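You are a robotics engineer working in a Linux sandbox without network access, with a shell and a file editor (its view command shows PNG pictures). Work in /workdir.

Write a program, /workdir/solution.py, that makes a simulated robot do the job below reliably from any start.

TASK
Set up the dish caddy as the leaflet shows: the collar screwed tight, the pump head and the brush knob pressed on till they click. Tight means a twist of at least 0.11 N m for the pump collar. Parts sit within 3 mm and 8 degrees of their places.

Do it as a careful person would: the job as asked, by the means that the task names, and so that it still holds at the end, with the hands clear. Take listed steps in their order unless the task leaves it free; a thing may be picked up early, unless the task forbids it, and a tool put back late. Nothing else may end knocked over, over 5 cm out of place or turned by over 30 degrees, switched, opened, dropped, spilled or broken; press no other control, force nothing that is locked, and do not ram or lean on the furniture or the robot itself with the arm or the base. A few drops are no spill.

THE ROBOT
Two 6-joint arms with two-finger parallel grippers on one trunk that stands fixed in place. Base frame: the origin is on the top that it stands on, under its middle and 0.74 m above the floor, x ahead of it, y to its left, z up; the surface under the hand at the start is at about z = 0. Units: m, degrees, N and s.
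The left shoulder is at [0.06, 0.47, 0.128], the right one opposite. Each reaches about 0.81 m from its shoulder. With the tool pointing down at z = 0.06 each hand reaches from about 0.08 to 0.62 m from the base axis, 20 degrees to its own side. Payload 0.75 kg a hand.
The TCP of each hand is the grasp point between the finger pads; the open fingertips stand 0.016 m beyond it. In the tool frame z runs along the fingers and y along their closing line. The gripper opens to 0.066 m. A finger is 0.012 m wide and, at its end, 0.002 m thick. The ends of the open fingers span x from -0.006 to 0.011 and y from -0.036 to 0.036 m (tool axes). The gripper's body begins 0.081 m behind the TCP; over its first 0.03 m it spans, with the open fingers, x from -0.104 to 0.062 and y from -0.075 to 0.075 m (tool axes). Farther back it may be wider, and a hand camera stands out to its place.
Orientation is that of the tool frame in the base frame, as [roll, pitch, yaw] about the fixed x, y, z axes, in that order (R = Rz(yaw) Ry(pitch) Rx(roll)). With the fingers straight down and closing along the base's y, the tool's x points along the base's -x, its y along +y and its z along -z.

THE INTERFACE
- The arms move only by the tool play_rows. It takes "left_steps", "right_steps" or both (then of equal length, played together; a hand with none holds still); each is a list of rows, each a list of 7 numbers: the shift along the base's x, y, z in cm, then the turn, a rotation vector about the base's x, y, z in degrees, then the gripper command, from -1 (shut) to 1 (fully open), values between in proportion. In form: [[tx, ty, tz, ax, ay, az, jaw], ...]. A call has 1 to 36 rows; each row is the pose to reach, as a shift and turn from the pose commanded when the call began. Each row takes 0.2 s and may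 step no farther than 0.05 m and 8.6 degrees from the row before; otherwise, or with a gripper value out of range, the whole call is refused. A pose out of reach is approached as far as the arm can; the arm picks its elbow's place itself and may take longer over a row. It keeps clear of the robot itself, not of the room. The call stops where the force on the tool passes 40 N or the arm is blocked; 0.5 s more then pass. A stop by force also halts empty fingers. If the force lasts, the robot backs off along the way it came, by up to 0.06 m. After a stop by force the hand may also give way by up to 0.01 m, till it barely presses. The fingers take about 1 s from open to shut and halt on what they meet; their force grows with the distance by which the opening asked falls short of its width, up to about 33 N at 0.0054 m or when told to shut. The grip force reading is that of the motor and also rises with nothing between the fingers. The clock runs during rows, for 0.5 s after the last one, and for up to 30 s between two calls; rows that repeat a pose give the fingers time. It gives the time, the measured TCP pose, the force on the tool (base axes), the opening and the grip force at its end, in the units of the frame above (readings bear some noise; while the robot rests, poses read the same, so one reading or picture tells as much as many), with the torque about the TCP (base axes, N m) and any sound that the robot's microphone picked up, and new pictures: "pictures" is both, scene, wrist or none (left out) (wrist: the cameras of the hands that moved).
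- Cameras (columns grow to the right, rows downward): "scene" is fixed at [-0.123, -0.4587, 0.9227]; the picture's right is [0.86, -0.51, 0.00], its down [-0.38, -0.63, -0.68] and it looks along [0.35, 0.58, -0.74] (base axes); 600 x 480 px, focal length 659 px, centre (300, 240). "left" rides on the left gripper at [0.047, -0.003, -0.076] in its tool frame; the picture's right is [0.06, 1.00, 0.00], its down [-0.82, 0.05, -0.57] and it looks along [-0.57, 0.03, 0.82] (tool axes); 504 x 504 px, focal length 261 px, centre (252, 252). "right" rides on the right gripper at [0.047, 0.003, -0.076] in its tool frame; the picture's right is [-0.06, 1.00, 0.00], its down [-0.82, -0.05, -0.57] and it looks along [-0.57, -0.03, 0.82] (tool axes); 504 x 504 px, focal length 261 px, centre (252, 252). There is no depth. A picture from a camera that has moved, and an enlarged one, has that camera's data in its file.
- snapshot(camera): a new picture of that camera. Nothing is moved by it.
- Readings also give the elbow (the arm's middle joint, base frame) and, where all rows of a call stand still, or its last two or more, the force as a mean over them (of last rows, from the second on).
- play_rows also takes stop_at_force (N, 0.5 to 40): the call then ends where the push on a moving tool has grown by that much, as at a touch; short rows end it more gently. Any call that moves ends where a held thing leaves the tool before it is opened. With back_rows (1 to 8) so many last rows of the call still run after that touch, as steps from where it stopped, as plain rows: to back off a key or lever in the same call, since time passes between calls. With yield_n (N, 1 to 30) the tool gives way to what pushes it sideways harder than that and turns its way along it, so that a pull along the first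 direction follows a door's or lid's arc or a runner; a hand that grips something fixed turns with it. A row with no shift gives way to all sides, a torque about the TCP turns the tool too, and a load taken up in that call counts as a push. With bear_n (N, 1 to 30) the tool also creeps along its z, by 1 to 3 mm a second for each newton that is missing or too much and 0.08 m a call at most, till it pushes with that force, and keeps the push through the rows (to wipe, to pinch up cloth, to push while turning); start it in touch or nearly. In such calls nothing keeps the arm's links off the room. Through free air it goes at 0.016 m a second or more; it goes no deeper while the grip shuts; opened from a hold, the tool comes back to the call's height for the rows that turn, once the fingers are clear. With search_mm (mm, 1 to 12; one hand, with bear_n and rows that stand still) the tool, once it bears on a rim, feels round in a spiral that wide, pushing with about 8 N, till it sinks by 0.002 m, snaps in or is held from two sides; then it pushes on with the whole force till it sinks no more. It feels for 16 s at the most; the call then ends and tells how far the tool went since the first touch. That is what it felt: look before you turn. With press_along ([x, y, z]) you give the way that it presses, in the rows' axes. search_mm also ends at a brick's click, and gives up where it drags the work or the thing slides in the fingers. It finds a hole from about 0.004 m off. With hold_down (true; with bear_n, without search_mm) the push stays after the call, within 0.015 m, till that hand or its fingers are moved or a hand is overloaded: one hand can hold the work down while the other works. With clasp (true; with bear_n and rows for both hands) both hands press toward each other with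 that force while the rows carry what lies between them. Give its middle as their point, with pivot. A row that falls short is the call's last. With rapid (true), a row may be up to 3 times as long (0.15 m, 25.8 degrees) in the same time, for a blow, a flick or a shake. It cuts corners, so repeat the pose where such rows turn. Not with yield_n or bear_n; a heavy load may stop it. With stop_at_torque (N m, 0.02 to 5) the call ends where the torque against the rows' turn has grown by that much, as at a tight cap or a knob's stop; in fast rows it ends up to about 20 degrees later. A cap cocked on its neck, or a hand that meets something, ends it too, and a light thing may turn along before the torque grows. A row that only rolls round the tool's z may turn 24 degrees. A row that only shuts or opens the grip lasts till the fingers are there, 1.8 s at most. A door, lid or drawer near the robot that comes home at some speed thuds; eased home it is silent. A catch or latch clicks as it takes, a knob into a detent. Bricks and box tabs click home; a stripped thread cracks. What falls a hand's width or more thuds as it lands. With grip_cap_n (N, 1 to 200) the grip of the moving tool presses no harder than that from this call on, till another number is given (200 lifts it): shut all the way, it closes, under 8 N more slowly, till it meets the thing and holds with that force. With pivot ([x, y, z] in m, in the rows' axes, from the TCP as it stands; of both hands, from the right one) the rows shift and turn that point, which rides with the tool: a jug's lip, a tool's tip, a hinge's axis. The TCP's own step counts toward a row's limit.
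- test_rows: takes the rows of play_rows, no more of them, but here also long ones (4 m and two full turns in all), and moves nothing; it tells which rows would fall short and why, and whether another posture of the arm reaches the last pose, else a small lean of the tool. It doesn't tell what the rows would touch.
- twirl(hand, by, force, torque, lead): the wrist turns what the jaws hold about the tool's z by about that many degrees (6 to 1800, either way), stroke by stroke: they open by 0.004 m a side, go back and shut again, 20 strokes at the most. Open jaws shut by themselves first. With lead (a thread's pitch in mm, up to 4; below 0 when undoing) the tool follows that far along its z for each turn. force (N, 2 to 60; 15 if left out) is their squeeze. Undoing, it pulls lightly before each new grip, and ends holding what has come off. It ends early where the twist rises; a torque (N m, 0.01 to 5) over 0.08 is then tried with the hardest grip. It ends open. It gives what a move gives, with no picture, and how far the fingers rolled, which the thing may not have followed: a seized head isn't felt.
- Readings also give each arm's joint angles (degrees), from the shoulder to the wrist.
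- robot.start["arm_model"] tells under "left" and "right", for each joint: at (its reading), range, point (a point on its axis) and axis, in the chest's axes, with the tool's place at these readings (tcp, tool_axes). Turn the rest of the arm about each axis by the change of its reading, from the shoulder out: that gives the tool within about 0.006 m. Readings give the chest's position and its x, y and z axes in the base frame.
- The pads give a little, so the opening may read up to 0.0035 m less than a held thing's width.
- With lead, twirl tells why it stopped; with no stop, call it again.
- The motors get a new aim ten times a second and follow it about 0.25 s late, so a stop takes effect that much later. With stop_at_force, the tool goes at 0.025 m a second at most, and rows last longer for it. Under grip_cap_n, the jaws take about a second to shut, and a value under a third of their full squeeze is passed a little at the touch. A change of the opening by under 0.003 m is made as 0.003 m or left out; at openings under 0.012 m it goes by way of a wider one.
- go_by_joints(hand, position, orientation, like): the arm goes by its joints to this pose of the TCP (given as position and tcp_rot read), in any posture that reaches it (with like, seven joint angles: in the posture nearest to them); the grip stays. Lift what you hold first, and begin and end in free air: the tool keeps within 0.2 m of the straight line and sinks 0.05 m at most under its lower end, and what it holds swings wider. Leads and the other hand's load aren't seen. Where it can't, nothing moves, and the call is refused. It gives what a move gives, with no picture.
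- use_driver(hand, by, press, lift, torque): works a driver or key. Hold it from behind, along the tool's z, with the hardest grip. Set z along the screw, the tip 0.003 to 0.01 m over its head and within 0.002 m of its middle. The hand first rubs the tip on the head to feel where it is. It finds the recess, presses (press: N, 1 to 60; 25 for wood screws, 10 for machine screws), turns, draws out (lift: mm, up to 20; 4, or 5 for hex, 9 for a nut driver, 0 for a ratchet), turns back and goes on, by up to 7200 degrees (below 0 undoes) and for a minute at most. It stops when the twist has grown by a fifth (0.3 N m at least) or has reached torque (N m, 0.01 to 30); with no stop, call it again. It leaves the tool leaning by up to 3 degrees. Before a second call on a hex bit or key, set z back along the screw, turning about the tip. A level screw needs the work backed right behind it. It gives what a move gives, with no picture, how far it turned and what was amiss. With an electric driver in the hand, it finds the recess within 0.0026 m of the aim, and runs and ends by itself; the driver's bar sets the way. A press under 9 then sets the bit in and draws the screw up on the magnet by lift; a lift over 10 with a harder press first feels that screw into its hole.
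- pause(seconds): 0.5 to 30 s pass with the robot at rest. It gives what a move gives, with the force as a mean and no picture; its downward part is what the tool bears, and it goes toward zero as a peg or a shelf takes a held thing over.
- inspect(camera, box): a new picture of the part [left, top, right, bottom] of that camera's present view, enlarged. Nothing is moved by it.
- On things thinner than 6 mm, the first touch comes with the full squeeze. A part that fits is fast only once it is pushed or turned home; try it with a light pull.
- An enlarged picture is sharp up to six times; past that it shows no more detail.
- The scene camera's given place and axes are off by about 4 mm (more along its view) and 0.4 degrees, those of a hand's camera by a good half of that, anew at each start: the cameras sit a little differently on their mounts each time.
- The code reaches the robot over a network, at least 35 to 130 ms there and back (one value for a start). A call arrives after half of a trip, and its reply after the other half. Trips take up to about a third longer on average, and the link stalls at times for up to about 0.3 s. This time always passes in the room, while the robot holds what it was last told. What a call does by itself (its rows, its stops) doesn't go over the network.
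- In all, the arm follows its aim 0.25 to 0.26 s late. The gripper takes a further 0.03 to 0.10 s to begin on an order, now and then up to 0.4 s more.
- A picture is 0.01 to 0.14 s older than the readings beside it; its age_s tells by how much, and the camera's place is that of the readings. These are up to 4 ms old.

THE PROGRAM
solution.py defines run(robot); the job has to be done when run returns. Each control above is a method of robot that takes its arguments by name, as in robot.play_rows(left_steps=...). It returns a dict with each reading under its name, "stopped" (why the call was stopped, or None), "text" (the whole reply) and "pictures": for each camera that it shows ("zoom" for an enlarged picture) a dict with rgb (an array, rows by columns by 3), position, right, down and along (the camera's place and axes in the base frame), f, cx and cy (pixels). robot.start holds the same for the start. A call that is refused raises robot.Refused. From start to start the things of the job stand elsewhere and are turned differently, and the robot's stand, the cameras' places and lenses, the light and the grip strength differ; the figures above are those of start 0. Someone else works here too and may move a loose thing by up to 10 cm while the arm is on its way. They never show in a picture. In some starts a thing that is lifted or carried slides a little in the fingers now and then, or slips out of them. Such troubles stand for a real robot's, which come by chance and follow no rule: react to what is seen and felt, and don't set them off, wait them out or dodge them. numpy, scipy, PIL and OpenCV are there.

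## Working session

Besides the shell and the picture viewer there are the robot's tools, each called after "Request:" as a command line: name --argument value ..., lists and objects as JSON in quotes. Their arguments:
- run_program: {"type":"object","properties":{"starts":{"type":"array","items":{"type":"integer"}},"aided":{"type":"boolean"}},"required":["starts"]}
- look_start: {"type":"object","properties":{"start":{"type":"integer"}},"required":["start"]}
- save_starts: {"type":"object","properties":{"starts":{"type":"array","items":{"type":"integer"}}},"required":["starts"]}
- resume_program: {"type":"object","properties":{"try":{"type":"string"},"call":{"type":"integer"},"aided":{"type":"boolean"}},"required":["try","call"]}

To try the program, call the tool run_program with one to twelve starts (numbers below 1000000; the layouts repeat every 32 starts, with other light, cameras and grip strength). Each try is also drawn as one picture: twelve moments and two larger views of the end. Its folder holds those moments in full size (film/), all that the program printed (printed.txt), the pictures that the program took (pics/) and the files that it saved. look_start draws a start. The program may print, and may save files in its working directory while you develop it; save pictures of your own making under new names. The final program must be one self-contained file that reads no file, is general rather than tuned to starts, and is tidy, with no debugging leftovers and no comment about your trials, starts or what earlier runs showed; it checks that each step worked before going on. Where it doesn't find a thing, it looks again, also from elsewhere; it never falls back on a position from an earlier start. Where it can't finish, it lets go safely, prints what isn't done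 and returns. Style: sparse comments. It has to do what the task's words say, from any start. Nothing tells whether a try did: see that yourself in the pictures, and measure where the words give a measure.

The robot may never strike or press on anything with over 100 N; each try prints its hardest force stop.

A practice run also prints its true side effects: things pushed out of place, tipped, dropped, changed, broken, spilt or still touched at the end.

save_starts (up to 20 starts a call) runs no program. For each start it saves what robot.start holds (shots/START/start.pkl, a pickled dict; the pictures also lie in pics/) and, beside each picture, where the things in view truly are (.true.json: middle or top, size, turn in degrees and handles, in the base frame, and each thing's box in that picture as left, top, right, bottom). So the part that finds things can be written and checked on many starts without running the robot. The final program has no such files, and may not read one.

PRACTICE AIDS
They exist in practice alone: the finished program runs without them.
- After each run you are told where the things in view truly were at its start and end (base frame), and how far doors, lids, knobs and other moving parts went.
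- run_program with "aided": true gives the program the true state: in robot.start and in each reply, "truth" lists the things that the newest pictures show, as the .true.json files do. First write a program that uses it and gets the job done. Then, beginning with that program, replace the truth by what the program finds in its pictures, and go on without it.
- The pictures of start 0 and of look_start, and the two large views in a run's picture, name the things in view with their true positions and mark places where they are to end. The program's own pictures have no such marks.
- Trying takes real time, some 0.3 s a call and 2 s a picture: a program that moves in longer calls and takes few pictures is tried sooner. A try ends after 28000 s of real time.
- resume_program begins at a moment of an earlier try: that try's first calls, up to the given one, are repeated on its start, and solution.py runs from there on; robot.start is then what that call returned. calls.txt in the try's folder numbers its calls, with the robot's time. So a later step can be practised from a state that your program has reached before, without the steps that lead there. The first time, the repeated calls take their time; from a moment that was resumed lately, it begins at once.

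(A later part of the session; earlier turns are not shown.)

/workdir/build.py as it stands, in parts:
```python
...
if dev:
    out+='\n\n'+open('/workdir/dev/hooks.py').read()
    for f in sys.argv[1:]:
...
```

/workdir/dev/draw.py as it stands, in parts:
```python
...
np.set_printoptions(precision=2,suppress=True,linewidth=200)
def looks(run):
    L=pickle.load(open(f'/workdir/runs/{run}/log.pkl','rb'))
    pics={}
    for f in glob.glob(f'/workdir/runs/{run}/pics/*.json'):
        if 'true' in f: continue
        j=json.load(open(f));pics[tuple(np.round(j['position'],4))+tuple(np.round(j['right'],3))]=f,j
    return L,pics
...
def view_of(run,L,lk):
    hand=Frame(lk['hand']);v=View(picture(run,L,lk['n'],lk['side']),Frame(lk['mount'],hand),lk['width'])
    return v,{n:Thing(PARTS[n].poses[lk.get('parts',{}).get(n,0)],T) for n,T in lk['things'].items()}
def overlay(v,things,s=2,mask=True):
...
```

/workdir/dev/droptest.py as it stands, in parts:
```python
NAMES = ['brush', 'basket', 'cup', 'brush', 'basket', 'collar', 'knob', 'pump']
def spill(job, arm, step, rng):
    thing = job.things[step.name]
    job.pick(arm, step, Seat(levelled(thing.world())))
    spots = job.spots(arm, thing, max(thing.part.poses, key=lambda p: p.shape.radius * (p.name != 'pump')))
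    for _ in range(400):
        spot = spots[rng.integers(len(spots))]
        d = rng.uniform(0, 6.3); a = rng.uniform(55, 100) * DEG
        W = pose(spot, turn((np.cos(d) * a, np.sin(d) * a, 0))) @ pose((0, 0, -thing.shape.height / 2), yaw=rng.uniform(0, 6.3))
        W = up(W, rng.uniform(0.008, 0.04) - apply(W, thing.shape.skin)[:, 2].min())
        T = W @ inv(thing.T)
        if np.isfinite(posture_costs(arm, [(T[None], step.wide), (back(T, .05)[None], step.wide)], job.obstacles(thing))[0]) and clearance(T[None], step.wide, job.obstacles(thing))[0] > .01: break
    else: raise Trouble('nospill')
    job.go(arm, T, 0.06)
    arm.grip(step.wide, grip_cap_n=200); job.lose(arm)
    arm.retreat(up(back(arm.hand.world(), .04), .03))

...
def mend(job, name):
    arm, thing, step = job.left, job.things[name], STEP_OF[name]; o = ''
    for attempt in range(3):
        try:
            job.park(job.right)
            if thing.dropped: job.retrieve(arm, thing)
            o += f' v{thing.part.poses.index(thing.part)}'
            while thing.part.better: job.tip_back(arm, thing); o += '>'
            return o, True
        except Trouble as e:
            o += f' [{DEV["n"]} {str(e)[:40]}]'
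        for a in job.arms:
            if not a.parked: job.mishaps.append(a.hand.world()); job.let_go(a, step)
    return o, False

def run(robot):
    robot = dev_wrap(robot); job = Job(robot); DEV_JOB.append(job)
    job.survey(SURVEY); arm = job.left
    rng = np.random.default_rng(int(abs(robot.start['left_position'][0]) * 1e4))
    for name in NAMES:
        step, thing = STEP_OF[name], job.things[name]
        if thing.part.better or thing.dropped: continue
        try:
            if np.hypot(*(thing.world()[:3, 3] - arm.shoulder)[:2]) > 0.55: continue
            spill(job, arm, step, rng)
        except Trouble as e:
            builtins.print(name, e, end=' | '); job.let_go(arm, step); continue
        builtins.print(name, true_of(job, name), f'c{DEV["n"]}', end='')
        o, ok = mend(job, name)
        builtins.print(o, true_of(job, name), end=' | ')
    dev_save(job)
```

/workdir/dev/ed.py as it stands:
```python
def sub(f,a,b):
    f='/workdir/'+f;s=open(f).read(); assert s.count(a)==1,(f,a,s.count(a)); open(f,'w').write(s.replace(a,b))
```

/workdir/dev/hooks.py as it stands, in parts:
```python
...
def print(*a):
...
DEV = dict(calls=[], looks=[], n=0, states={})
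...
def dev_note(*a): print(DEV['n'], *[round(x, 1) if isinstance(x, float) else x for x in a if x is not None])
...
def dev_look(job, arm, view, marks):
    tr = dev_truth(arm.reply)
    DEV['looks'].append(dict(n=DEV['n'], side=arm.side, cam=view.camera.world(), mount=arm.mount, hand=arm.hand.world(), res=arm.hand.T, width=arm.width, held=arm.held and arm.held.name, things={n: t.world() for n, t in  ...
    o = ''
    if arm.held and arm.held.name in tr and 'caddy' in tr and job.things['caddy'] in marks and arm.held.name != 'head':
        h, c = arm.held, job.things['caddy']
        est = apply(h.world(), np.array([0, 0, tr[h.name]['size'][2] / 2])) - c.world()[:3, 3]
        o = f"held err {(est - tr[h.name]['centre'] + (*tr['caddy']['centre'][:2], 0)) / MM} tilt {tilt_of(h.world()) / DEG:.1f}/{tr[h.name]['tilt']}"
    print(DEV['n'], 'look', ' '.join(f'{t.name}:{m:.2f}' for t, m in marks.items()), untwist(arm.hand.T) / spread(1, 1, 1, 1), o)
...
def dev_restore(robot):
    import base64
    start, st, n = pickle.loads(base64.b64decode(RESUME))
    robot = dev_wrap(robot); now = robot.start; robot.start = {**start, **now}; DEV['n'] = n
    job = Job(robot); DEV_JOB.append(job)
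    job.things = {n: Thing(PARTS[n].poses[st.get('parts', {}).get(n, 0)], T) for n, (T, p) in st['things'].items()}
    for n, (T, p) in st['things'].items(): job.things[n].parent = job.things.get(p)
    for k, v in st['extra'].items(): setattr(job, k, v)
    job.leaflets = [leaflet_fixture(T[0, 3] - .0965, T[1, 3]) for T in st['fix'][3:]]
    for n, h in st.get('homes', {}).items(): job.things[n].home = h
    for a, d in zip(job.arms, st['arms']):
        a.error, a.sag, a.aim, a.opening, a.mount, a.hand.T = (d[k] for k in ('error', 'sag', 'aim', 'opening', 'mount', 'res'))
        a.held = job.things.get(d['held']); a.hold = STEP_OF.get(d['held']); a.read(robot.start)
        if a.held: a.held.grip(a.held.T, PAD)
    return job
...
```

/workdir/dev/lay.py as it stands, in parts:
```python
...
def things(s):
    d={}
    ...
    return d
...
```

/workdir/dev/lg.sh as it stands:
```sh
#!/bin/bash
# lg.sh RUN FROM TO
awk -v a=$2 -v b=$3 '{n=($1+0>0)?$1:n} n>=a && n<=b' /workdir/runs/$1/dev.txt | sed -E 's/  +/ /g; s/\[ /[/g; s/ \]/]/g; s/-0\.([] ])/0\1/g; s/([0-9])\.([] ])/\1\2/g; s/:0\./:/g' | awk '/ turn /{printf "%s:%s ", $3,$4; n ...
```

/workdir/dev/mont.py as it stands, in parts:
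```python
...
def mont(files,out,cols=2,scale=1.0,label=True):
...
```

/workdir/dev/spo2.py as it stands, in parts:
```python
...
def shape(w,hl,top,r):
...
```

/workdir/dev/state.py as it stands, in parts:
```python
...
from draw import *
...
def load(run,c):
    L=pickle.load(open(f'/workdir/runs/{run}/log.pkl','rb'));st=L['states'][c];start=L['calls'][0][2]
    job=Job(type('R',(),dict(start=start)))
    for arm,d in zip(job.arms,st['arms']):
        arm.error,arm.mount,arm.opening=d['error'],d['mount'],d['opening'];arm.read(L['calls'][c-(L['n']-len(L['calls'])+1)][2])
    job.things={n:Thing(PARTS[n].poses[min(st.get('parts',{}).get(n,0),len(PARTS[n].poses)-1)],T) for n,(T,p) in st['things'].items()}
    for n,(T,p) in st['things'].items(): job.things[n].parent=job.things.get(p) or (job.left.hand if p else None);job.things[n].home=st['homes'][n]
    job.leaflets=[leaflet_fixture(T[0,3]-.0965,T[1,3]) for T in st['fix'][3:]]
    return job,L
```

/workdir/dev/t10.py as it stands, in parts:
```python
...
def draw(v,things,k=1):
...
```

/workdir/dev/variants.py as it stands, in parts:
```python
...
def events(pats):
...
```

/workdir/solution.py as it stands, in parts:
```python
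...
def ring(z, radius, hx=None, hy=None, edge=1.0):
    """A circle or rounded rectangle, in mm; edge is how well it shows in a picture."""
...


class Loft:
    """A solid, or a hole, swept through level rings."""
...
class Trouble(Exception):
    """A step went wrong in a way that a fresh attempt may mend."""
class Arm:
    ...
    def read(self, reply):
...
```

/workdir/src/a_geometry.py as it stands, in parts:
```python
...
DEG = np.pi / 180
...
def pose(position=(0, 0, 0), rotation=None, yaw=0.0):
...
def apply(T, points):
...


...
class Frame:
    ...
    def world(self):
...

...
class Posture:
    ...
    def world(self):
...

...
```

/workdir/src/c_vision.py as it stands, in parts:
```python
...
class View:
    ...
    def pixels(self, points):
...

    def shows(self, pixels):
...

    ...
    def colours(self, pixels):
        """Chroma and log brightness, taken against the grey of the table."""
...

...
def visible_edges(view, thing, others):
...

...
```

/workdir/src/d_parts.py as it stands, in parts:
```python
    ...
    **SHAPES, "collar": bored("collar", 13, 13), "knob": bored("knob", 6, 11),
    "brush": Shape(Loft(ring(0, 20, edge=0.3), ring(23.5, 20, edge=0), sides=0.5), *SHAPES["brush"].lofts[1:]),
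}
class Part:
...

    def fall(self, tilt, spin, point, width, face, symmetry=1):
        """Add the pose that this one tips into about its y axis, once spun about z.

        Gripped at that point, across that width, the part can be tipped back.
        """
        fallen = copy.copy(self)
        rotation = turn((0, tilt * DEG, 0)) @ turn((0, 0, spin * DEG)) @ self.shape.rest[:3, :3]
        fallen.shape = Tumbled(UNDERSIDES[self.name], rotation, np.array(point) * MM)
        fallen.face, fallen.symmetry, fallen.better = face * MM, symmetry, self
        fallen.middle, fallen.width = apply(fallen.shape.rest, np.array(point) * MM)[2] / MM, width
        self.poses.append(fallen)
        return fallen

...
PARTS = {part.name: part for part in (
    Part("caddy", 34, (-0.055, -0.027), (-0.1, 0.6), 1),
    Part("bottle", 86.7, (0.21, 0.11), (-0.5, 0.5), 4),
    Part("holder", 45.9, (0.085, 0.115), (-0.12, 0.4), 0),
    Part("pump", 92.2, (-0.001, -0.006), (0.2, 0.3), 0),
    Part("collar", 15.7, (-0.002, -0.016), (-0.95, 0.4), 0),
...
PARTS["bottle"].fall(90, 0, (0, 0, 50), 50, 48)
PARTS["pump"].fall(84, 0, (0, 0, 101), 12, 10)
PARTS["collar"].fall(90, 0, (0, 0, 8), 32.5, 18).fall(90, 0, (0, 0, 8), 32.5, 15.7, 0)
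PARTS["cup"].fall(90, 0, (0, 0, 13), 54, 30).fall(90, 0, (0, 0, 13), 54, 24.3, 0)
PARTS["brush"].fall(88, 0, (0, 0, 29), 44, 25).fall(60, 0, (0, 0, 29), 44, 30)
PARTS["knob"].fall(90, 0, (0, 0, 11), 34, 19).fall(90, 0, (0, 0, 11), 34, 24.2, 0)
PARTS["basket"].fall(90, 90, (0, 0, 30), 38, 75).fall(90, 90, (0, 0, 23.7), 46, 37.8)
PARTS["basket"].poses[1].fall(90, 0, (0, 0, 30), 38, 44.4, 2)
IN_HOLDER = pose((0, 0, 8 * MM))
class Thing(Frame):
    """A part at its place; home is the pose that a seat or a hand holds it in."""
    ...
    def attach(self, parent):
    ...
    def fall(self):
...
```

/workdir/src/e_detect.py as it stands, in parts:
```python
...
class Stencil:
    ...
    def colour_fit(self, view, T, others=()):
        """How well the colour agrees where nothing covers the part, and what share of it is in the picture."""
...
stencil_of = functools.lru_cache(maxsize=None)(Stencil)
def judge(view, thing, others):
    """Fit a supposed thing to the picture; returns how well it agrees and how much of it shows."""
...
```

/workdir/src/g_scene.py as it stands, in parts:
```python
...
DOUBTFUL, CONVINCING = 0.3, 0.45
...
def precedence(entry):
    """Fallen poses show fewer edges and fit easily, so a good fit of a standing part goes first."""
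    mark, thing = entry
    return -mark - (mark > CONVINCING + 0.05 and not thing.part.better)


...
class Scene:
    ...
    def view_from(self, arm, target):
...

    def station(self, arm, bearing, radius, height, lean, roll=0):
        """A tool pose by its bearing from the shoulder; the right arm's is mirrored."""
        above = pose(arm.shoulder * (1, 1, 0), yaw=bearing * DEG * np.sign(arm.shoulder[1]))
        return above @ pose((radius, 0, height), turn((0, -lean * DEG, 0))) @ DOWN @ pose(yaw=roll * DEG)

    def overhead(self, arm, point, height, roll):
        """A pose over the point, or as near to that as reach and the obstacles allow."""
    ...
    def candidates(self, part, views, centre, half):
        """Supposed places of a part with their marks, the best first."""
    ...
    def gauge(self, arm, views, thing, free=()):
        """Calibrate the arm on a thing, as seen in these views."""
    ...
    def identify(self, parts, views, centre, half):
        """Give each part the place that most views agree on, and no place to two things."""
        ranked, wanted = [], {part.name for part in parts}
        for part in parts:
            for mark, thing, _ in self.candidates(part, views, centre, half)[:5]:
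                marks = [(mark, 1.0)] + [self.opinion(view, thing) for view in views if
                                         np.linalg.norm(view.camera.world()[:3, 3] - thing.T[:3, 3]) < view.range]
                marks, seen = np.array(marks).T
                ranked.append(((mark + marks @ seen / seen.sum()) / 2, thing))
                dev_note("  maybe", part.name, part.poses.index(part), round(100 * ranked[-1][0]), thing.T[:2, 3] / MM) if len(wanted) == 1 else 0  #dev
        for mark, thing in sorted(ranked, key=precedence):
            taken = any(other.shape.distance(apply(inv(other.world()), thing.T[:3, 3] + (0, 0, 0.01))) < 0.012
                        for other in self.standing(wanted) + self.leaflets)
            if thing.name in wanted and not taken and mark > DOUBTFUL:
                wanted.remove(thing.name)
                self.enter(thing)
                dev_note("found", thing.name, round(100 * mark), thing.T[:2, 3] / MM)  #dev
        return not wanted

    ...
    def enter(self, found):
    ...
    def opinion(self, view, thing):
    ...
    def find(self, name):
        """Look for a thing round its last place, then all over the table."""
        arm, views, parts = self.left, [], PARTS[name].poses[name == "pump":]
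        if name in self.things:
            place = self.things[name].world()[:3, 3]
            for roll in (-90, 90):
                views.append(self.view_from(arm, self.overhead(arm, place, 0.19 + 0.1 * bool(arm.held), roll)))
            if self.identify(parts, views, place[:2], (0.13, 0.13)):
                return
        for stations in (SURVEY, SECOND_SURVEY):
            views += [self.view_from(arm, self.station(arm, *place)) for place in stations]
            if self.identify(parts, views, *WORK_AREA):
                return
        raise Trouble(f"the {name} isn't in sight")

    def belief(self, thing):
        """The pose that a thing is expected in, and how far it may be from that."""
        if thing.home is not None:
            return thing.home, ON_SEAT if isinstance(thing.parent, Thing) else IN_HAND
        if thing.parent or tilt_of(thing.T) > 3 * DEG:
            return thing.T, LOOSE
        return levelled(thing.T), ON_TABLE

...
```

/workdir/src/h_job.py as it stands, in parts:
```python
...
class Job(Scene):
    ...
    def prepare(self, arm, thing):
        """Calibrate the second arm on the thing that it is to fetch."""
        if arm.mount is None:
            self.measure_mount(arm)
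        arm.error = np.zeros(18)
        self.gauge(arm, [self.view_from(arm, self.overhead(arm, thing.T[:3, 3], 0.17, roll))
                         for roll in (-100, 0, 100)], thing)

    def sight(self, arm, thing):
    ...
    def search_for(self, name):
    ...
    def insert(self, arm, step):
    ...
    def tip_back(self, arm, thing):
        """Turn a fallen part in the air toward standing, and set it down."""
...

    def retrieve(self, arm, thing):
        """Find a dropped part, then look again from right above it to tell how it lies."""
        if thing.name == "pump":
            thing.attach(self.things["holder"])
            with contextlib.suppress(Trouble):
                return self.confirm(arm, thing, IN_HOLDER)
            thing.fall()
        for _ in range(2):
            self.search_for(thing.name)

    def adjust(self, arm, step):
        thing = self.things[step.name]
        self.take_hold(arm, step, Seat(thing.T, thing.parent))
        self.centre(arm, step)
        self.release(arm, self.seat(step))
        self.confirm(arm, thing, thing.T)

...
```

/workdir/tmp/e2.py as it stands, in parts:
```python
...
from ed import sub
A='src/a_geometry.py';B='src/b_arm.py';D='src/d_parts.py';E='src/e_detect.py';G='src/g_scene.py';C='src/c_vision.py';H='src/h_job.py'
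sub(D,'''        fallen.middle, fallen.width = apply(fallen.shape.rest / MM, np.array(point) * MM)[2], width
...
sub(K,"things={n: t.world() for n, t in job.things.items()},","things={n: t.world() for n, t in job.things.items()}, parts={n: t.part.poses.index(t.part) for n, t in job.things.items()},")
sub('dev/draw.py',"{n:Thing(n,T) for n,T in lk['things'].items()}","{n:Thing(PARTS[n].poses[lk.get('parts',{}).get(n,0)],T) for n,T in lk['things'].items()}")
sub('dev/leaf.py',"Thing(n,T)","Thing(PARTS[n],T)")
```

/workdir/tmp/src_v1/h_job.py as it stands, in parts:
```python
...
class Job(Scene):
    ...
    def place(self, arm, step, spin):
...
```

Request:
run_program --starts '[9,0,13,110]' --aided true

```text
start 9: the program ran to its end; ended at 696 s after 228 calls; force stops 0; side effects: none; picture: runs/028_start9/film.png
truly, at the start (base frame, m): stoneware caddy middle [0.293, 0.155, 0.017], turned -90.0 degrees; amber soap bottle middle [0.375, 0.352, 0.052], turned 108.0 degrees; soap pump middle [0.179, 0.348, 0.068], turned -75.0 degrees; drip cup middle [0.083, 0.149, 0.013], turned 176.0 degrees; pot brush middle [0.388, 0.159, 0.023], turned -132.0 degrees; sponge basket middle [0.178, -0.078, 0.023], turned -97.0 degrees; dry orange sponge middle [0.148, 0.05, 0.036], turned 78.0 degrees; pump collar middle [0.181, 0.137, 0.008], turned -170.0 degrees; pump head middle [0.297, 0.294, 0.009], turned 59.0 degrees; brush knob middle [0.215, -0.017, 0.014], turned -92.0 degrees; burr ring middle [0.355, -0.415, 0.012], turned -90.0 degrees; shaft bridge middle [0.275, -0.42, 0.008], turned -90.0 degrees; mill case middle [0.315, -0.29, 0.037], turned -90.0 degrees; coffee mill leaflet middle [0.564, -0.29, 0.133], turned -90.0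 degrees; mill crank middle [0.205, -0.427, 0.019], turned -90.0 degrees; wooden pump holder middle [0.18, 0.348, 0.023], turned -75.0 degrees
truly, at the end (base frame, m): stoneware caddy middle [0.293, 0.155, 0.017], turned -90.0 degrees; amber soap bottle middle [0.375, 0.352, 0.052], turned 108.0 degrees; soap pump middle [0.18, 0.35, 0.068], turned 64.0 degrees; drip cup middle [0.164, 0.247, 0.013], turned 108.0 degrees; pot brush middle [0.107, 0.203, 0.022], turned 87.0 degrees; sponge basket middle [0.178, -0.078, 0.023], turned -97.0 degrees; dry orange sponge middle [0.148, 0.05, 0.036], turned 78.0 degrees; pump collar middle [0.214, 0.266, 0.008], turned 60.0 degrees; pump head middle [0.297, 0.293, 0.009], turned 59.0 degrees; brush knob middle [0.227, 0.145, 0.017], turned 173.0 degrees; wooden pump holder middle [0.18, 0.349, 0.023], turned -75.0 degrees; burr ring middle [0.355, -0.415, 0.012], turned -90.0 degrees; coarse strainer middle [0.25, 0.67, 0.019], turned -90.0 degrees; shaft bridge middle [0.275, -0.42, 0.008], turned -90.0 degrees; mill crank middle [0.205, -0.427, 0.019], turned -90.0 degrees; mesh filter middle [0.155, 0.69, 0.023], turned -90.0 degrees
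brush t147z22 c37 v0 t147z22 | cup t0z13 c65 v0 t0z13 | brush it has been moved | collar t0z8 c102 v0 t0z8 | knob t90z17 c130 v1 [142 there is no way to grip it] v1 [143 there is no way to grip it] v1 [144 there is no way to grip it] t90z17 | pump t84z9 c160 v1> t0z68 |

start 0: the program ran to its end; ended at 441 s after 127 calls; force stops 0; side effects: none; picture: runs/028_start0/film.png
truly, at the start (base frame, m): stoneware caddy middle [0.341, 0.173, 0.017], turned -99.0 degrees; amber soap bottle middle [0.367, 0.381, 0.052], turned -152.0 degrees; soap pump middle [0.241, 0.318, 0.068], turned -87.0 degrees; drip cup middle [0.45, 0.041, 0.013], turned -90.0 degrees; pot brush middle [0.19, 0.078, 0.023], turned 93.0 degrees; sponge basket middle [0.204, -0.063, 0.023], turned -106.0 degrees; dry orange sponge middle [0.359, 0.012, 0.036], turned -25.0 degrees; pump collar middle [0.449, 0.34, 0.008], turned -163.0 degrees; pump head middle [0.229, 0.159, 0.009], turned -87.0 degrees; brush knob middle [0.462, -0.088, 0.014], turned 104.0 degrees; burr ring middle [0.405, -0.415, 0.012], turned -90.0 degrees; shaft bridge middle [0.325, -0.42, 0.008], turned -90.0 degrees; mill case middle [0.365, -0.29, 0.037], turned -90.0 degrees; wooden pump holder middle [0.241, 0.318, 0.023], turned -87.0 degrees; coffee mill leaflet middle [0.614, -0.29, 0.133], turned -90.0 degrees; grounds drawer middle [0.245, -0.292, 0.018], turned 0.0 degrees
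truly, at the end (base frame, m): stoneware caddy middle [0.341, 0.173, 0.017], turned -99.0 degrees; amber soap bottle middle [0.367, 0.381, 0.052], turned -152.0 degrees; soap pump middle [0.227, 0.205, 0.009], turned -54.0 degrees; drip cup middle [0.45, 0.041, 0.013], turned -90.0 degrees; pot brush middle [0.165, 0.155, 0.023], turned 164.0 degrees; sponge basket middle [0.204, -0.063, 0.023], turned -106.0 degrees; dry orange sponge middle [0.359, 0.012, 0.036], turned -25.0 degrees; pump collar middle [0.391, 0.284, 0.008], turned 8.0 degrees; pump head middle [0.229, 0.159, 0.009], turned -87.0 degrees; brush knob middle [0.462, -0.088, 0.014], turned 104.0 degrees; wooden pump holder middle [0.242, 0.318, 0.023], turned -87.0 degrees; mill crank middle [0.255, -0.427, 0.019], turned -90.0 degrees; shaft bridge middle [0.325, -0.42, 0.008], turned -90.0 degrees; burr ring middle [0.405, -0.415, 0.012], turned -90.0 degrees; mill case middle [0.365, -0.29, 0.037], turned -90.0 degrees; grounds drawer middle [0.245, -0.292, 0.018], turned 0.0 degrees
brush t0z23 c36 v0 t0z23 | brush t0z23 c64 v0 t0z23 | collar t180z8 c94 v2 [105 there is no way to grip it] v2 [106 there is no way to grip it] v2 [107 there is no way to grip it] t180z8 | pump t84z9 c125 v0 t84z9 |

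start 13: the program ran to its end; ended at 955 s after 315 calls; force stops 0; side effects: none; picture: runs/028_start13/film.png
truly, at the start (base frame, m): stoneware caddy middle [0.301, 0.098, 0.017], turned 83.0 degrees; amber soap bottle middle [0.027, 0.302, 0.052], turned -110.0 degrees; soap pump middle [0.226, 0.325, 0.068], turned -71.0 degrees; drip cup middle [0.32, 0.28, 0.013], turned -19.0 degrees; pot brush middle [0.058, 0.119, 0.023], turned -112.0 degrees; sponge basket middle [0.1, -0.047, 0.023], turned -8.0 degrees; dry orange sponge middle [0.4, 0.208, 0.036], turned 164.0 degrees; pump collar middle [0.178, 0.181, 0.008], turned -126.0 degrees; pump head middle [0.219, 0.26, 0.009], turned -79.0 degrees; brush knob middle [0.282, -0.049, 0.014], turned -165.0 degrees; burr ring middle [0.355, -0.415, 0.012], turned -90.0 degrees; mill case middle [0.315, -0.29, 0.037], turned -90.0 degrees; coffee mill leaflet middle [0.564, -0.29, 0.133], turned -90.0 degrees; wooden pump holder middle [0.226, 0.325, 0.023], turned -71.0 degrees; burr shaft middle [0.365, -0.18, 0.052], turned -90.0 degrees; knurled grind nut middle [0.3, -0.17, 0.005], turned -90.0 degrees
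truly, at the end (base frame, m): stoneware caddy middle [0.301, 0.098, 0.017], turned 83.0 degrees; amber soap bottle middle [0.027, 0.302, 0.052], turned -110.0 degrees; soap pump middle [0.227, 0.325, 0.068], turned -145.0 degrees; drip cup middle [0.302, 0.296, 0.013], turned 169.0 degrees; pot brush middle [0.096, 0.093, 0.023], turned -89.0 degrees; sponge basket middle [0.336, 0.492, 0.019], turned -11.0 degrees; dry orange sponge middle [0.4, 0.208, 0.036], turned 164.0 degrees; pump collar middle [0.1, 0.183, 0.008], turned 123.0 degrees; pump head middle [0.219, 0.26, 0.009], turned -79.0 degrees; brush knob middle [0.282, -0.049, 0.014], turned -165.0 degrees; wooden pump holder middle [0.227, 0.325, 0.023], turned -71.0 degrees; burr ring middle [0.355, -0.415, 0.012], turned -90.0 degrees; shaft bridge middle [0.275, -0.42, 0.008], turned -90.0 degrees; mill crank middle [0.205, -0.427, 0.019], turned -90.0 degrees; mill case middle [0.315, -0.29, 0.037], turned -90.0 degrees; coffee mill leaflet middle [0.564, -0.29, 0.133], turned -90.0 degrees
brush t89z22 c36 v1> t0z23 | basket t90z19 c109 v1 [133 it has been moved] v2 [145 the basket slipped out] v1 [168 it has been moved] t90z19 | cup t0z13 c184 v0 t0z13 | brush t0z23 c212 v0 t0z23 | collar t0z8 c239 v0 t0z8 | pump t84z9 c267 v1> t0z68 |

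start 110: the program ran to its end; ended at 1054 s after 352 calls; force stops 0; side effects: none; picture: runs/028_start110/film.png
truly, at the start (base frame, m): stoneware caddy middle [0.23, 0.156, 0.017], turned -3.0 degrees; amber soap bottle middle [0.307, 0.055, 0.052], turned 9.0 degrees; soap pump middle [0.399, 0.315, 0.068], turned -83.0 degrees; drip cup middle [0.045, 0.174, 0.013], turned 77.0 degrees; pot brush middle [0.108, -0.096, 0.023], turned 178.0 degrees; sponge basket middle [0.126, 0.035, 0.023], turned 34.0 degrees; dry orange sponge middle [0.268, -0.064, 0.036], turned 64.0 degrees; pump collar middle [0.309, 0.432, 0.008], turned -96.0 degrees; pump head middle [0.158, 0.329, 0.009], turned -41.0 degrees; brush knob middle [0.33, 0.351, 0.014], turned 53.0 degrees; burr ring middle [0.355, -0.415, 0.012], turned -90.0 degrees; mill case middle [0.315, -0.29, 0.037], turned -90.0 degrees; wooden pump holder middle [0.399, 0.315, 0.023], turned -83.0 degrees; coffee mill leaflet middle [0.564, -0.29, 0.133], turned -90.0 degrees; grounds drawer middle [0.195, -0.292, 0.018], turned 0.0 degrees; burr shaft middle [0.365, -0.18, 0.052], turned -90.0 degrees
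truly, at the end (base frame, m): stoneware caddy middle [0.23, 0.156, 0.017], turned -3.0 degrees; amber soap bottle middle [0.307, 0.055, 0.052], turned 9.0 degrees; soap pump middle [0.423, 0.397, 0.009], turned 20.0 degrees; drip cup middle [0.148, 0.27, 0.013], turned 83.0 degrees; pot brush middle [0.108, -0.096, 0.023], turned 178.0 degrees; sponge basket middle [0.402, 0.249, 0.023], turned -23.0 degrees; dry orange sponge middle [0.268, -0.064, 0.036], turned 64.0 degrees; pump collar middle [0.315, 0.451, 0.008], turned 75.0 degrees; pump head middle [0.158, 0.329, 0.009], turned -41.0 degrees; brush knob middle [0.393, 0.409, 0.014], turned 4.0 degrees; wooden pump holder middle [0.399, 0.318, 0.023], turned -82.0 degrees; dish caddy leaflet middle [0.555, 0.177, 0.133], turned -90.0 degrees; burr ring middle [0.355, -0.415, 0.012], turned -90.0 degrees; shaft bridge middle [0.275, -0.42, 0.008], turned -90.0 degrees; mill case middle [0.315, -0.29, 0.037], turned -90.0 degrees; grounds drawer middle [0.195, -0.292, 0.018], turned 0.0 degrees
basket t0z23 c39 v0 t0z23 | cup t0z13 c64 v0 t0z13 | basket t0z23 c92 v0 t0z23 | collar None c121 v2>> t0z8 | knob t180z14 c195 v2>> t0z14 | pump t84z9 c279 v1 [317 stopped in row 1 (left hand): the held t] v1> t84z9 |
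```

```bash
cd /workdir/dev; sh lg.sh 028_start9 37 50 | grep -v look | tr '\n' ';'; echo; sh lg.sh 028_start13 109 170 | grep -v -E "down|offer" | awk '$2!="maybe" || $5>40' | cut -c1-110 | tr '\n' ';' ; echo; sh lg.sh 028_start0 125 127;  sh lg.sh 028_start110 285 352 | grep -v -E "maybe|down|look" | cut -c1-100| tr '\n' ';'; python3 variants.py 028 brush basket
```

```text
43 maybe brush 0 34 [138.5 224.6];43 maybe brush 0 30 [138.9 215.9];43 maybe brush 0 29 [138.1 224.8];43 maybe brush 0 23 [186.5 342];43 maybe brush 0 17 [193 345.1];43 maybe brush 1 26 [139.3 206.8];43 maybe brush 1 20 [192.6 355.2];43 maybe brush 1 12 [190.7 334.2];43 maybe brush 1 10 [185 360.3];43 maybe brush 1 8 [193.6 343.1];43 maybe brush 2 32 [143.5 212];43 maybe brush 2 13 [187.6 335.9];43 maybe brush 2 12 [196.4 344.2];43 maybe brush 2 9 [186.1 356.6];43 maybe brush 2 10 [193 352.1];43 found brush 34 [138.5 224.6];49 maybe brush 0 35 [135 214.2];49 maybe brush 0 32 [137.7 215.3];49 maybe brush 0 28 [139.7 224.3];49 maybe brush 1 31 [143.6 229.4];49 maybe brush 1 28 [136 229.2];49 maybe brush 1 27 [135.6 222];49 maybe brush 1 25 [131.3 208.4];49 maybe brush 1 26 [139.6 217.6];49 maybe brush 2 27 [142.5 230];49 maybe brush 2 28 [135.6 214.4];49 maybe brush 2 23 [141.8 211.2];49 maybe brush 2 20 [143.3 226.8];49 found brush 35 [135 214.2];50 plan cup [0.1 285 285 0];
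115 maybe basket 0 41 [340.4 499.9];115 maybe basket 1 47 [338.2 485.7];115 maybe basket 1 46 [340.3 497.7];115 maybe basket 1 41 [346.3 500.8];115 maybe basket 2 60 [337.1 498.6];115 maybe basket 2 59 [337 499.1];115 maybe basket 3 45 [339.2 495.8];115 maybe basket 3 45 [339.7 498.7];115 found basket 60 [337.1 498.6];121 maybe basket 0 43 [340.8 498.7];121 maybe basket 1 68 [335.1 477.8];121 maybe basket 1 68 [337.6 520.8];121 maybe basket 1 50 [331 493.6];121 maybe basket 1 45 [342.1 505.4];121 maybe basket 1 41 [340.7 497.1];121 maybe basket 2 68 [336.9 498.6];121 maybe basket 2 68 [337.2 499.9];121 maybe basket 2 44 [325 517.7];121 maybe basket 3 55 [340.6 497.7];121 maybe basket 3 51 [341 498.9];121 found basket 68 [337.6 520.8];121 relay? 6.1 3.7 left [340 480];121 plan basket [0.5 0 0 6];124 look basket:25 [-0.2 0.2 0.1 0 -0.1 0] ;124 maybe basket 1 74 [332.2 479.3];124 maybe basket 1 49 [333.3 491.6];124 found basket 74 [332.2 479.3];124 look basket:74 [-0.7 0.1 -1.9 0 1.2 0] ;124 plan basket [0.4 0 0 0];127 look holder:74 pump:56 basket:30 [0 0.2 -0.7 0 0 0] ;127 maybe basket 1 60 [336.1 502];127 maybe basket 1 56 [338.5 515.2];127 found basket 60 [336.1 502];127 look holder:76 pump:57 basket:23 [-0.1 0.1 -2.1 -0.1 0.2 0] ;133 maybe basket 1 47 [337.2 519.3];133 maybe basket 1 50 [340.7 501.4];133 maybe basket 1 44 [333.6 472.6];133 maybe basket 1 44 [334.6 506.7];133 maybe basket 1 46 [330.3 490.7];133 maybe basket 2 65 [337 499.1];133 maybe basket 2 64 [336.9 499.7];133 maybe basket 2 45 [324.8 516.4];133 found basket 65 [337 499.1];134 plan basket [2.3 0 0 -24];136 look holder:76 basket:75 [-0.2 0 0.1 0 -0.1 0] ;144 gripped 42.6 12.9;154 maybe basket 1 68 [337.5 517.8];154 maybe basket 1 67 [337.6 474.9];154 maybe basket 1 53 [339.1 487.4];154 maybe basket 1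 48 [342.7 503.3];154 maybe basket 1 41 [335.6 508.2];154 maybe basket 2 70 [336.7 497.2];154 maybe basket 2 70 [336.5 495.6];154 maybe basket 3 42 [342.3 498.7];154 maybe basket 3 41 [341.9 496.4];154 found basket 70 [336.7 497.2];160 maybe basket 0 44 [342.1 496.9];160 maybe basket 1 69 [337.6 475.6];160 maybe basket 1 61 [336.6 518.5];160 maybe basket 1 51 [342.8 502.9];160 maybe basket 1 47 [332.3 491.1];160 maybe basket 1 42 [335.7 506.6];160 maybe basket 2 69 [337 497.9];160 maybe basket 2 68 [336.4 496.3];160 maybe basket 2 42 [325.5 514.7];160 maybe basket 3 49 [333.5 498.5];160 maybe basket 3 44 [341.3 495.6];160 found basket 69 [337.6 475.6];160 relay? 3.7 3.7 left [340 480];160 plan basket [0.4 0 0 0];162 look basket:27 [0 0.2 0.3 -0.1 -0.3 0] ;162 maybe basket 1 53 [337.5 497.9];162 maybe basket 1 48 [340.4 515.5];162 found basket 53 [337.5 497.9];162 look basket:33 [-0.1 -0.1 -2.3 0 0 0] ;168 maybe basket 1 54 [338.9 518.3];168 maybe basket 1 44 [338 482.2];168 maybe basket 1 42 [335.5 470.6];168 maybe basket 1 43 [334.6 486.5];168 maybe basket 2 69 [336.6 497.1];168 maybe basket 2 67 [336.7 496.7];168 maybe basket 2 44 [325.2 513.4];168 found basket 69 [336.6 497.1];170 plan cup [0.2 330 330 -6];
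126 look head:68 holder:80 pump:40 [-0.1 -0.4 -0.9 0.1 0 0.1] 
126 sits? pump 42 36 10 [0 -0.1 -0.3 0.2 0 0]
cpu 89 calls 127 time 440.7
285 sits? pump 22 34 6 [0 0 0 0 0 0];303 found pump 70 [271.1 308.8];309 found pump 58 [270.7 308.3];309 plan pump [1.2 0 0 -12];317 STOPPED stopped in row 1 (left hand): the held thing left the tool; the commanded pose is now th;319 plan pump [2 180 180 24];322 found pump 44 [263.1 294.5];322 plan pump [2 180 180 24];329 gripped 10.9 20.5;330 in hand [-1.5 0 0.8 -0.3 1.7 0.3];333 slide 13 23 [0 0 0 0 0 0];338 offer 42.0 [-0.3 0.4 0.1];348 slide 35 45 [0 0 0 0 0 0];348 rests at -8.6 -9.9;350 opened 43.4 aside 1.1;cpu 208 calls 352 time 1053.6;start0 36 brush t0z23 {0: 68, 1: 20, 2: 37} -> 0 1
start0 64 brush t0z23 {0: 71, 1: 21, 2: 35} -> 0 1
start110 39 basket t0z23 {0: 67, 1: 45, 2: 64, 3: 57} -> 0 3
start110 92 basket t0z23 {0: 71, 1: 45, 2: 72, 3: 67} -> 0 3
start13 36 brush t89z22 {0: 23, 1: 36, 2: 21} -> 1 1
start13 109 basket t90z19 {0: 41, 1: 47, 2: 60, 3: 45} -> 2 3
start13 212 brush t0z23 {0: 57, 1: 17, 2: 30} -> 0 1
start9 37 brush t147z22 {0: 34, 1: 26, 2: 32} -> 0 1
```

View /workdir/tmp/m.png

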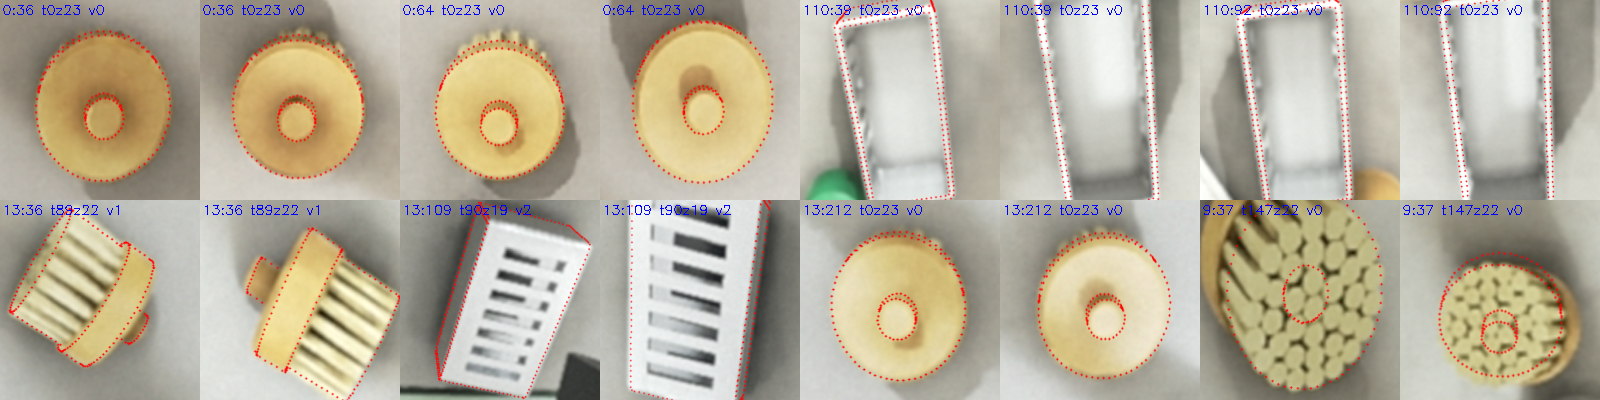

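```bash
cd /workdir/dev; cat > t30.py <<'EOF'
from variants import *
import d_parts
ims=[]
for run,c,name,t,job,V in events(['026','027','028']):
    if name!='brush' or t.startswith('t0'): continue
    L=pickle.load(open(f'/workdir/runs/{run}/log.pkl','rb'))
    tr=[x for x in L['calls'][c][2]['truth'] if x['name']=='pot brush'][0];cd=[x for x in L['calls'][c][2]['truth'] if 'stoneware' in x['name']][0]
    p=np.array(tr['centre'][:2])-cd['centre'][:2]+job.things['caddy'].T[:2,3]
    part=PARTS['brush'].poses[2 if '14' in t else 1]
    for v in V:
        best=(0,None)
        for yaw in range(0,360,15):
          for d in (0,.005):
            th=Thing(part,pose((*p,0),yaw=yaw*DEG)@pose((d,0,0)));m,s=judge(v,th,[])
            if m>best[0]: best=m,th,s
        if best[1] is None: continue
        th=best[1];st=stencil_of(part);col=st.colour_fit(v,th.T)[0]
        pts=apply(th.T,np.c_[st.footprint,np.full(len(st.footprint),part.face)]);px=v.pixels(pts);C=v.colours(px[None])[0][v.shows(px)]
        print(run,t,round(best[0],2),'seen',round(best[2],2),'col',round(col,2),np.round(np.median(C,0),3),np.round(C.std(0),3))
        P=apply(th.world(),np.array([0,0,.02]));u=v.pixels(P);h=int(v.f*.04/np.linalg.norm(v.camera.world()[:3,3]-P))*4
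        big=cv2.resize(v.rgb,None,fx=4,fy=4,interpolation=cv2.INTER_CUBIC)
        for q in v.pixels(apply(th.world(),visible_edges(v,th,[])[:,:3])): cv2.circle(big,tuple(np.round((q+.5)*4-.5).astype(int)),1,(255,0,0),-1)
        ims.append(cv2.resize(cv2.getRectSubPix(big,(2*h,2*h),tuple(map(float,u*4))),(300,300),interpolation=cv2.INTER_AREA))
mont(ims,'/workdir/tmp/m.png',4,1)
EOF
python3 t30.py
```

```text
026_start1 t147z22 0.32 seen 1.0 col 0.32 [0.02 0.04 0.04] [0.01 0.03 0.25]
026_start1 t147z22 0.32 seen 1.0 col 0.3 [ 0.01  0.06 -0.08] [0.02 0.04 0.26]
026_start103 t89z22 0.47 seen 1.0 col 0.58 [ 0.04  0.12 -0.02] [0.03 0.04 0.17]
026_start103 t89z22 0.2 seen 0.31 col 0.33 [ 0.01  0.01 -0.2 ] [0.03 0.05 0.11]
027_start106 t89z22 0.37 seen 1.0 col 0.55 [0.03 0.08 0.09] [0.02 0.03 0.14]
028_start13 t89z22 0.37 seen 1.0 col 0.47 [ 0.02  0.08 -0.03] [0.01 0.03 0.18]
028_start13 t89z22 0.33 seen 1.0 col 0.45 [ 0.03  0.1  -0.12] [0.02 0.03 0.22]
028_start9 t147z22 0.32 seen 0.84 col 0.37 [0.01 0.07 0.08] [0.02 0.03 0.26]
028_start9 t147z22 0.4 seen 1.0 col 0.47 [ 0.03  0.08 -0.09] [0.02 0.02 0.19]
```

View /workdir/tmp/m.png

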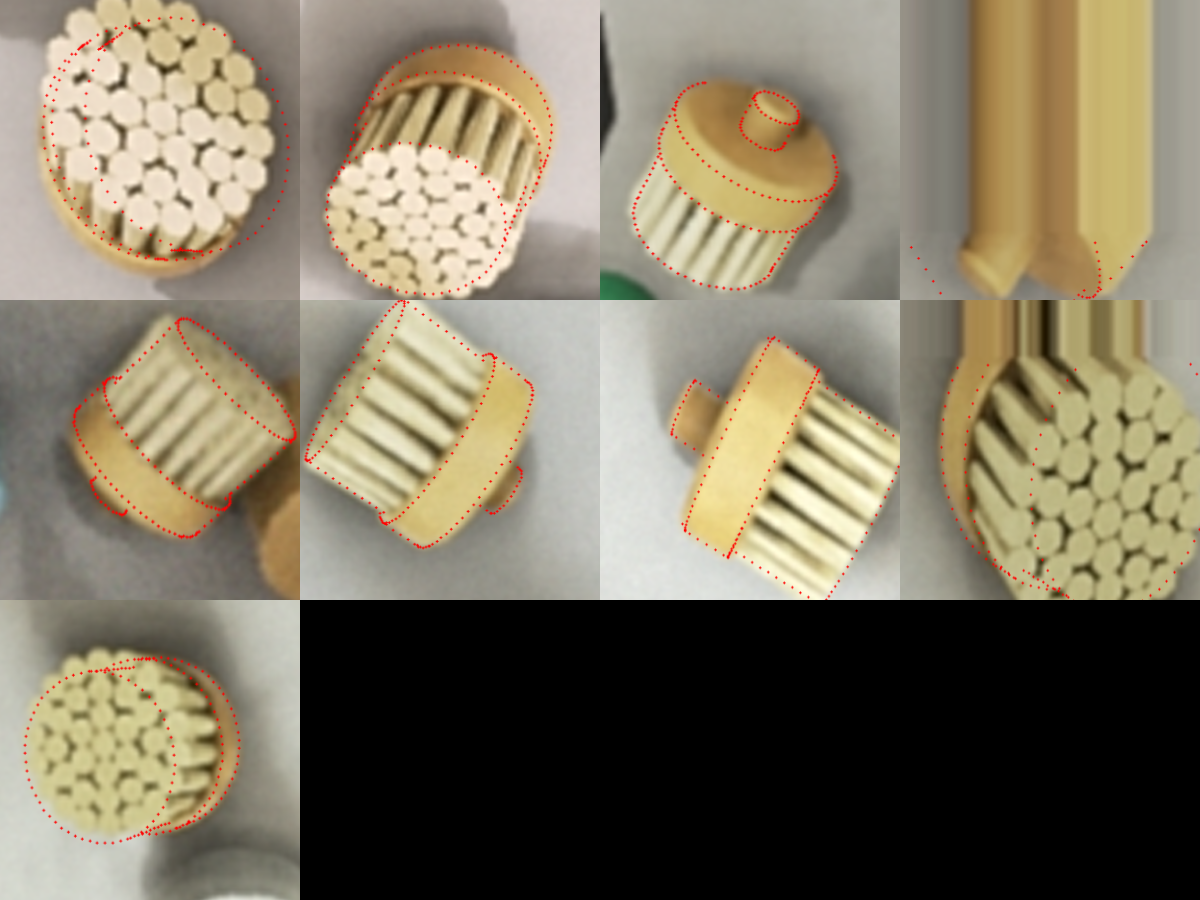

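```bash
cd /workdir && cat > tmp/e3.py <<'EOF'
import sys;sys.path.insert(0,'/workdir/dev')
from ed import sub
H='src/h_job.py';G='src/g_scene.py';D='src/d_parts.py';K='dev/hooks.py'
sub(D,"face, symmetry=1):\n        \"\"\"Add","face, symmetry=1, tint=None):\n        \"\"\"Add")
sub(D,'''        self.poses.append(fallen)
''','''        fallen.tint = np.array(tint or self.tint)
        self.poses.append(fallen)
''')
sub(D,"Loft(ring(0, 20, edge=0.3), ring(23.5, 20, edge=0), sides=0.5)","Loft(ring(0, 21, edge=0.3), ring(23.5, 20, edge=0), sides=0.5)")
sub(D,'.fall(88, 0, (0, 0, 29), 44, 25).fall(60, 0, (0, 0, 29), 44, 30)','.fall(89, 0, (0, 0, 29), 44, 25, tint=(0.028, 0.08)).fall(58, 0, (0, 0, 29), 44, 30)')
sub(D,'.fall(90, 90, (0, 0, 23.7), 46, 37.8)','.fall(90, 90, (15, 0, 23), 46, 37.8)')
sub(G,'''    def station(self''','''    def views_round(self, arm, thing, height=0.17):
        return [self.view_from(arm, self.overhead(arm, thing.world()[:3, 3], height, roll)) for roll in (-100, 0, 100)]

    def station(self''')
sub(G,'''            place = self.things[name].world()[:3, 3]
            for roll in (-90, 90):
                views.append(self.view_from(arm, self.overhead(arm, place, 0.19 + 0.1 * bool(arm.held), roll)))
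            if self.identify(parts, views, place[:2], (0.13, 0.13)):
''','''            views = self.views_round(arm, self.things[name], 0.19 + 0.1 * bool(arm.held))
            if self.identify(parts, views, self.things[name].world()[:2, 3], (0.13, 0.13)):
''')
sub(G,'''        arm, views, parts = self.left, [], PARTS[name].poses[name == "pump":]
''','''        arm, views, parts = self.left, [], PARTS[name].poses
''')
sub(G,'''    def belief(self''','''    def tell_pose(self, thing):
        """Look at a part from three sides to tell how it lies."""
        views = self.views_round(self.left, thing)
        found = [found for part in thing.part.poses
                 for _, found, _ in self.candidates(part, views, thing.T[:2, 3], (0.04, 0.04))[:6]]
        ranked = [(np.mean([self.opinion(view, each)[0] for view in views]), each) for each in found]
        dev_note("poses", *[f"{each.part.poses.index(each.part)}:{mark:.2f}" for mark, each in sorted(ranked, key=lambda e: -e[0])[:8]])  #dev
        self.enter(min(ranked, key=precedence, default=(0, thing))[1])

    def belief(self''')
sub(G,'''    """Fallen poses show fewer edges and fit easily, so a good fit of a standing part goes first."""
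    mark, thing = entry
    return -mark - (mark > CONVINCING + 0.05 and not thing.part.better)
''','''    """Fallen poses show fewer edges and fit easily, so a good fit of a standing part goes first."""
    mark, thing = entry
    return -mark - (mark > CONVINCING + 0.05 and not thing.part.better)
''')
sub(D,'''PARTS["pump"].fall(84, 0, (0, 0, 101), 12, 10)
''','''PARTS["pump"].poses.clear()
PARTS["pump"].fall(84, 0, (0, 0, 101), 12, 10)
''')
sub(H,'''        self.gauge(arm, [self.view_from(arm, self.overhead(arm, thing.T[:3, 3], 0.17, roll))
                         for roll in (-100, 0, 100)], thing)
''','''        self.gauge(arm, self.views_round(arm, thing), thing)
''')
s=open('/workdir/'+H).read();a=s.index("    def retrieve(");b=s.index("    def adjust(")
sub(H,s[a:b],'''    def is_back_in_holder(self, arm, pump):
        holder = self.things["holder"]
        marks = [judge(view, Thing(PARTS["pump"], IN_HOLDER, holder), [holder])[0]
                 for view in self.views_round(arm, holder, 0.2)]
        dev_note("in holder?", np.array(marks) * 100)  #dev
        if np.median(marks) > DOUBTFUL:
            pump.part = PARTS["pump"]
            pump.attach(holder)
            pump.T = pump.home = IN_HOLDER
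        return pump.parent is holder

    def stand_up(self, arm, thing):
        """Find a dropped part and tip it upright; it may have lain the other way round, so check that too."""
        for _ in range(3):
            if thing.name == "pump" and self.is_back_in_holder(arm, thing):
                return
            self.search_for(thing.name)
            self.tell_pose(thing)
            if not thing.part.better:
                return
            while thing.part.better:
                self.tip_back(arm, thing)
            thing.fall()
        raise Trouble("it doesn't stand up")

''')
sub(H,'''        if thing.dropped:
            self.retrieve(arm, thing)
        while thing.part.better:
            self.tip_back(arm, thing)
''','''        if thing.dropped or thing.part.better:
            self.stand_up(arm, thing)
''')
sub('dev/droptest.py','''            if thing.dropped: job.retrieve(arm, thing)
            o += f' v{thing.part.poses.index(thing.part)}'
            while thing.part.better: job.tip_back(arm, thing); o += '>'
''','''            job.stand_up(arm, thing)
''')
sub('dev/droptest.py','''def run(robot):''','''_tip = Job.tip_back
def tip(job, arm, thing):
    builtins.print(f' v{pose_no(thing.part)}', end=''); _tip(job, arm, thing); builtins.print('>', end='')
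Job.tip_back = tip
def run(robot):''')
sub('dev/droptest.py',"""o += f' [{DEV["n"]} {str(e)[:40]}]'""","""builtins.print(f' [{DEV["n"]} {str(e)[:40]}]', end='')""")
s=open('/workdir/'+K).read().replace("t.part.poses.index(t.part)","pose_no(t.part)").replace("PARTS[n].poses[st.get('parts', {}).get(n, 0)]","pose_by_no(n, st.get('parts', {}).get(n, 0))")
s+='''
def pose_no(part): return 0 if not part.better else part.poses.index(part) + (part.name == 'pump')
def pose_by_no(n, k): return PARTS[n].poses[k - (n == 'pump')] if k else PARTS[n]
'''
open('/workdir/'+K,'w').write(s)
sub(G,"part.name, part.poses.index(part), round","part.name, part.poses.index(part) if part in part.poses else 0, round")
sub('dev/droptest.py',"['brush', 'basket', 'cup', 'brush', 'basket', 'collar', 'knob', 'pump']","['basket', 'brush', 'basket', 'cup', 'brush', 'basket', 'pump']")
sub('dev/droptest.py',"rng.uniform(55, 100)","rng.uniform(70, 125)")
sub('dev/droptest.py',"range(400)","range(1500)")
sub('dev/droptest.py',"> 0.55: continue","> 0.58: continue")
sub('dev/draw.py',"PARTS[n].poses[lk.get('parts',{}).get(n,0)]","pose_by_no(n,lk.get('parts',{}).get(n,0))")
sub('dev/draw.py',"def looks(run)","def pose_by_no(n, k): return PARTS[n].poses[min(k - (n == 'pump'),len(PARTS[n].poses)-1)] if k else PARTS[n]\ndef looks(run)")
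sub('dev/state.py',"PARTS[n].poses[min(st.get('parts',{}).get(n,0),len(PARTS[n].poses)-1)]","pose_by_no(n,st.get('parts',{}).get(n,0))")
EOF
python3 tmp/e3.py; python3 build.py dev/droptest.py && python3 -c "
import solution as s
p=s.PARTS['basket'].poses[2];print(p.middle,p.shape.height)"
```

```text
33.900000000000006 0.037800000000000014
```

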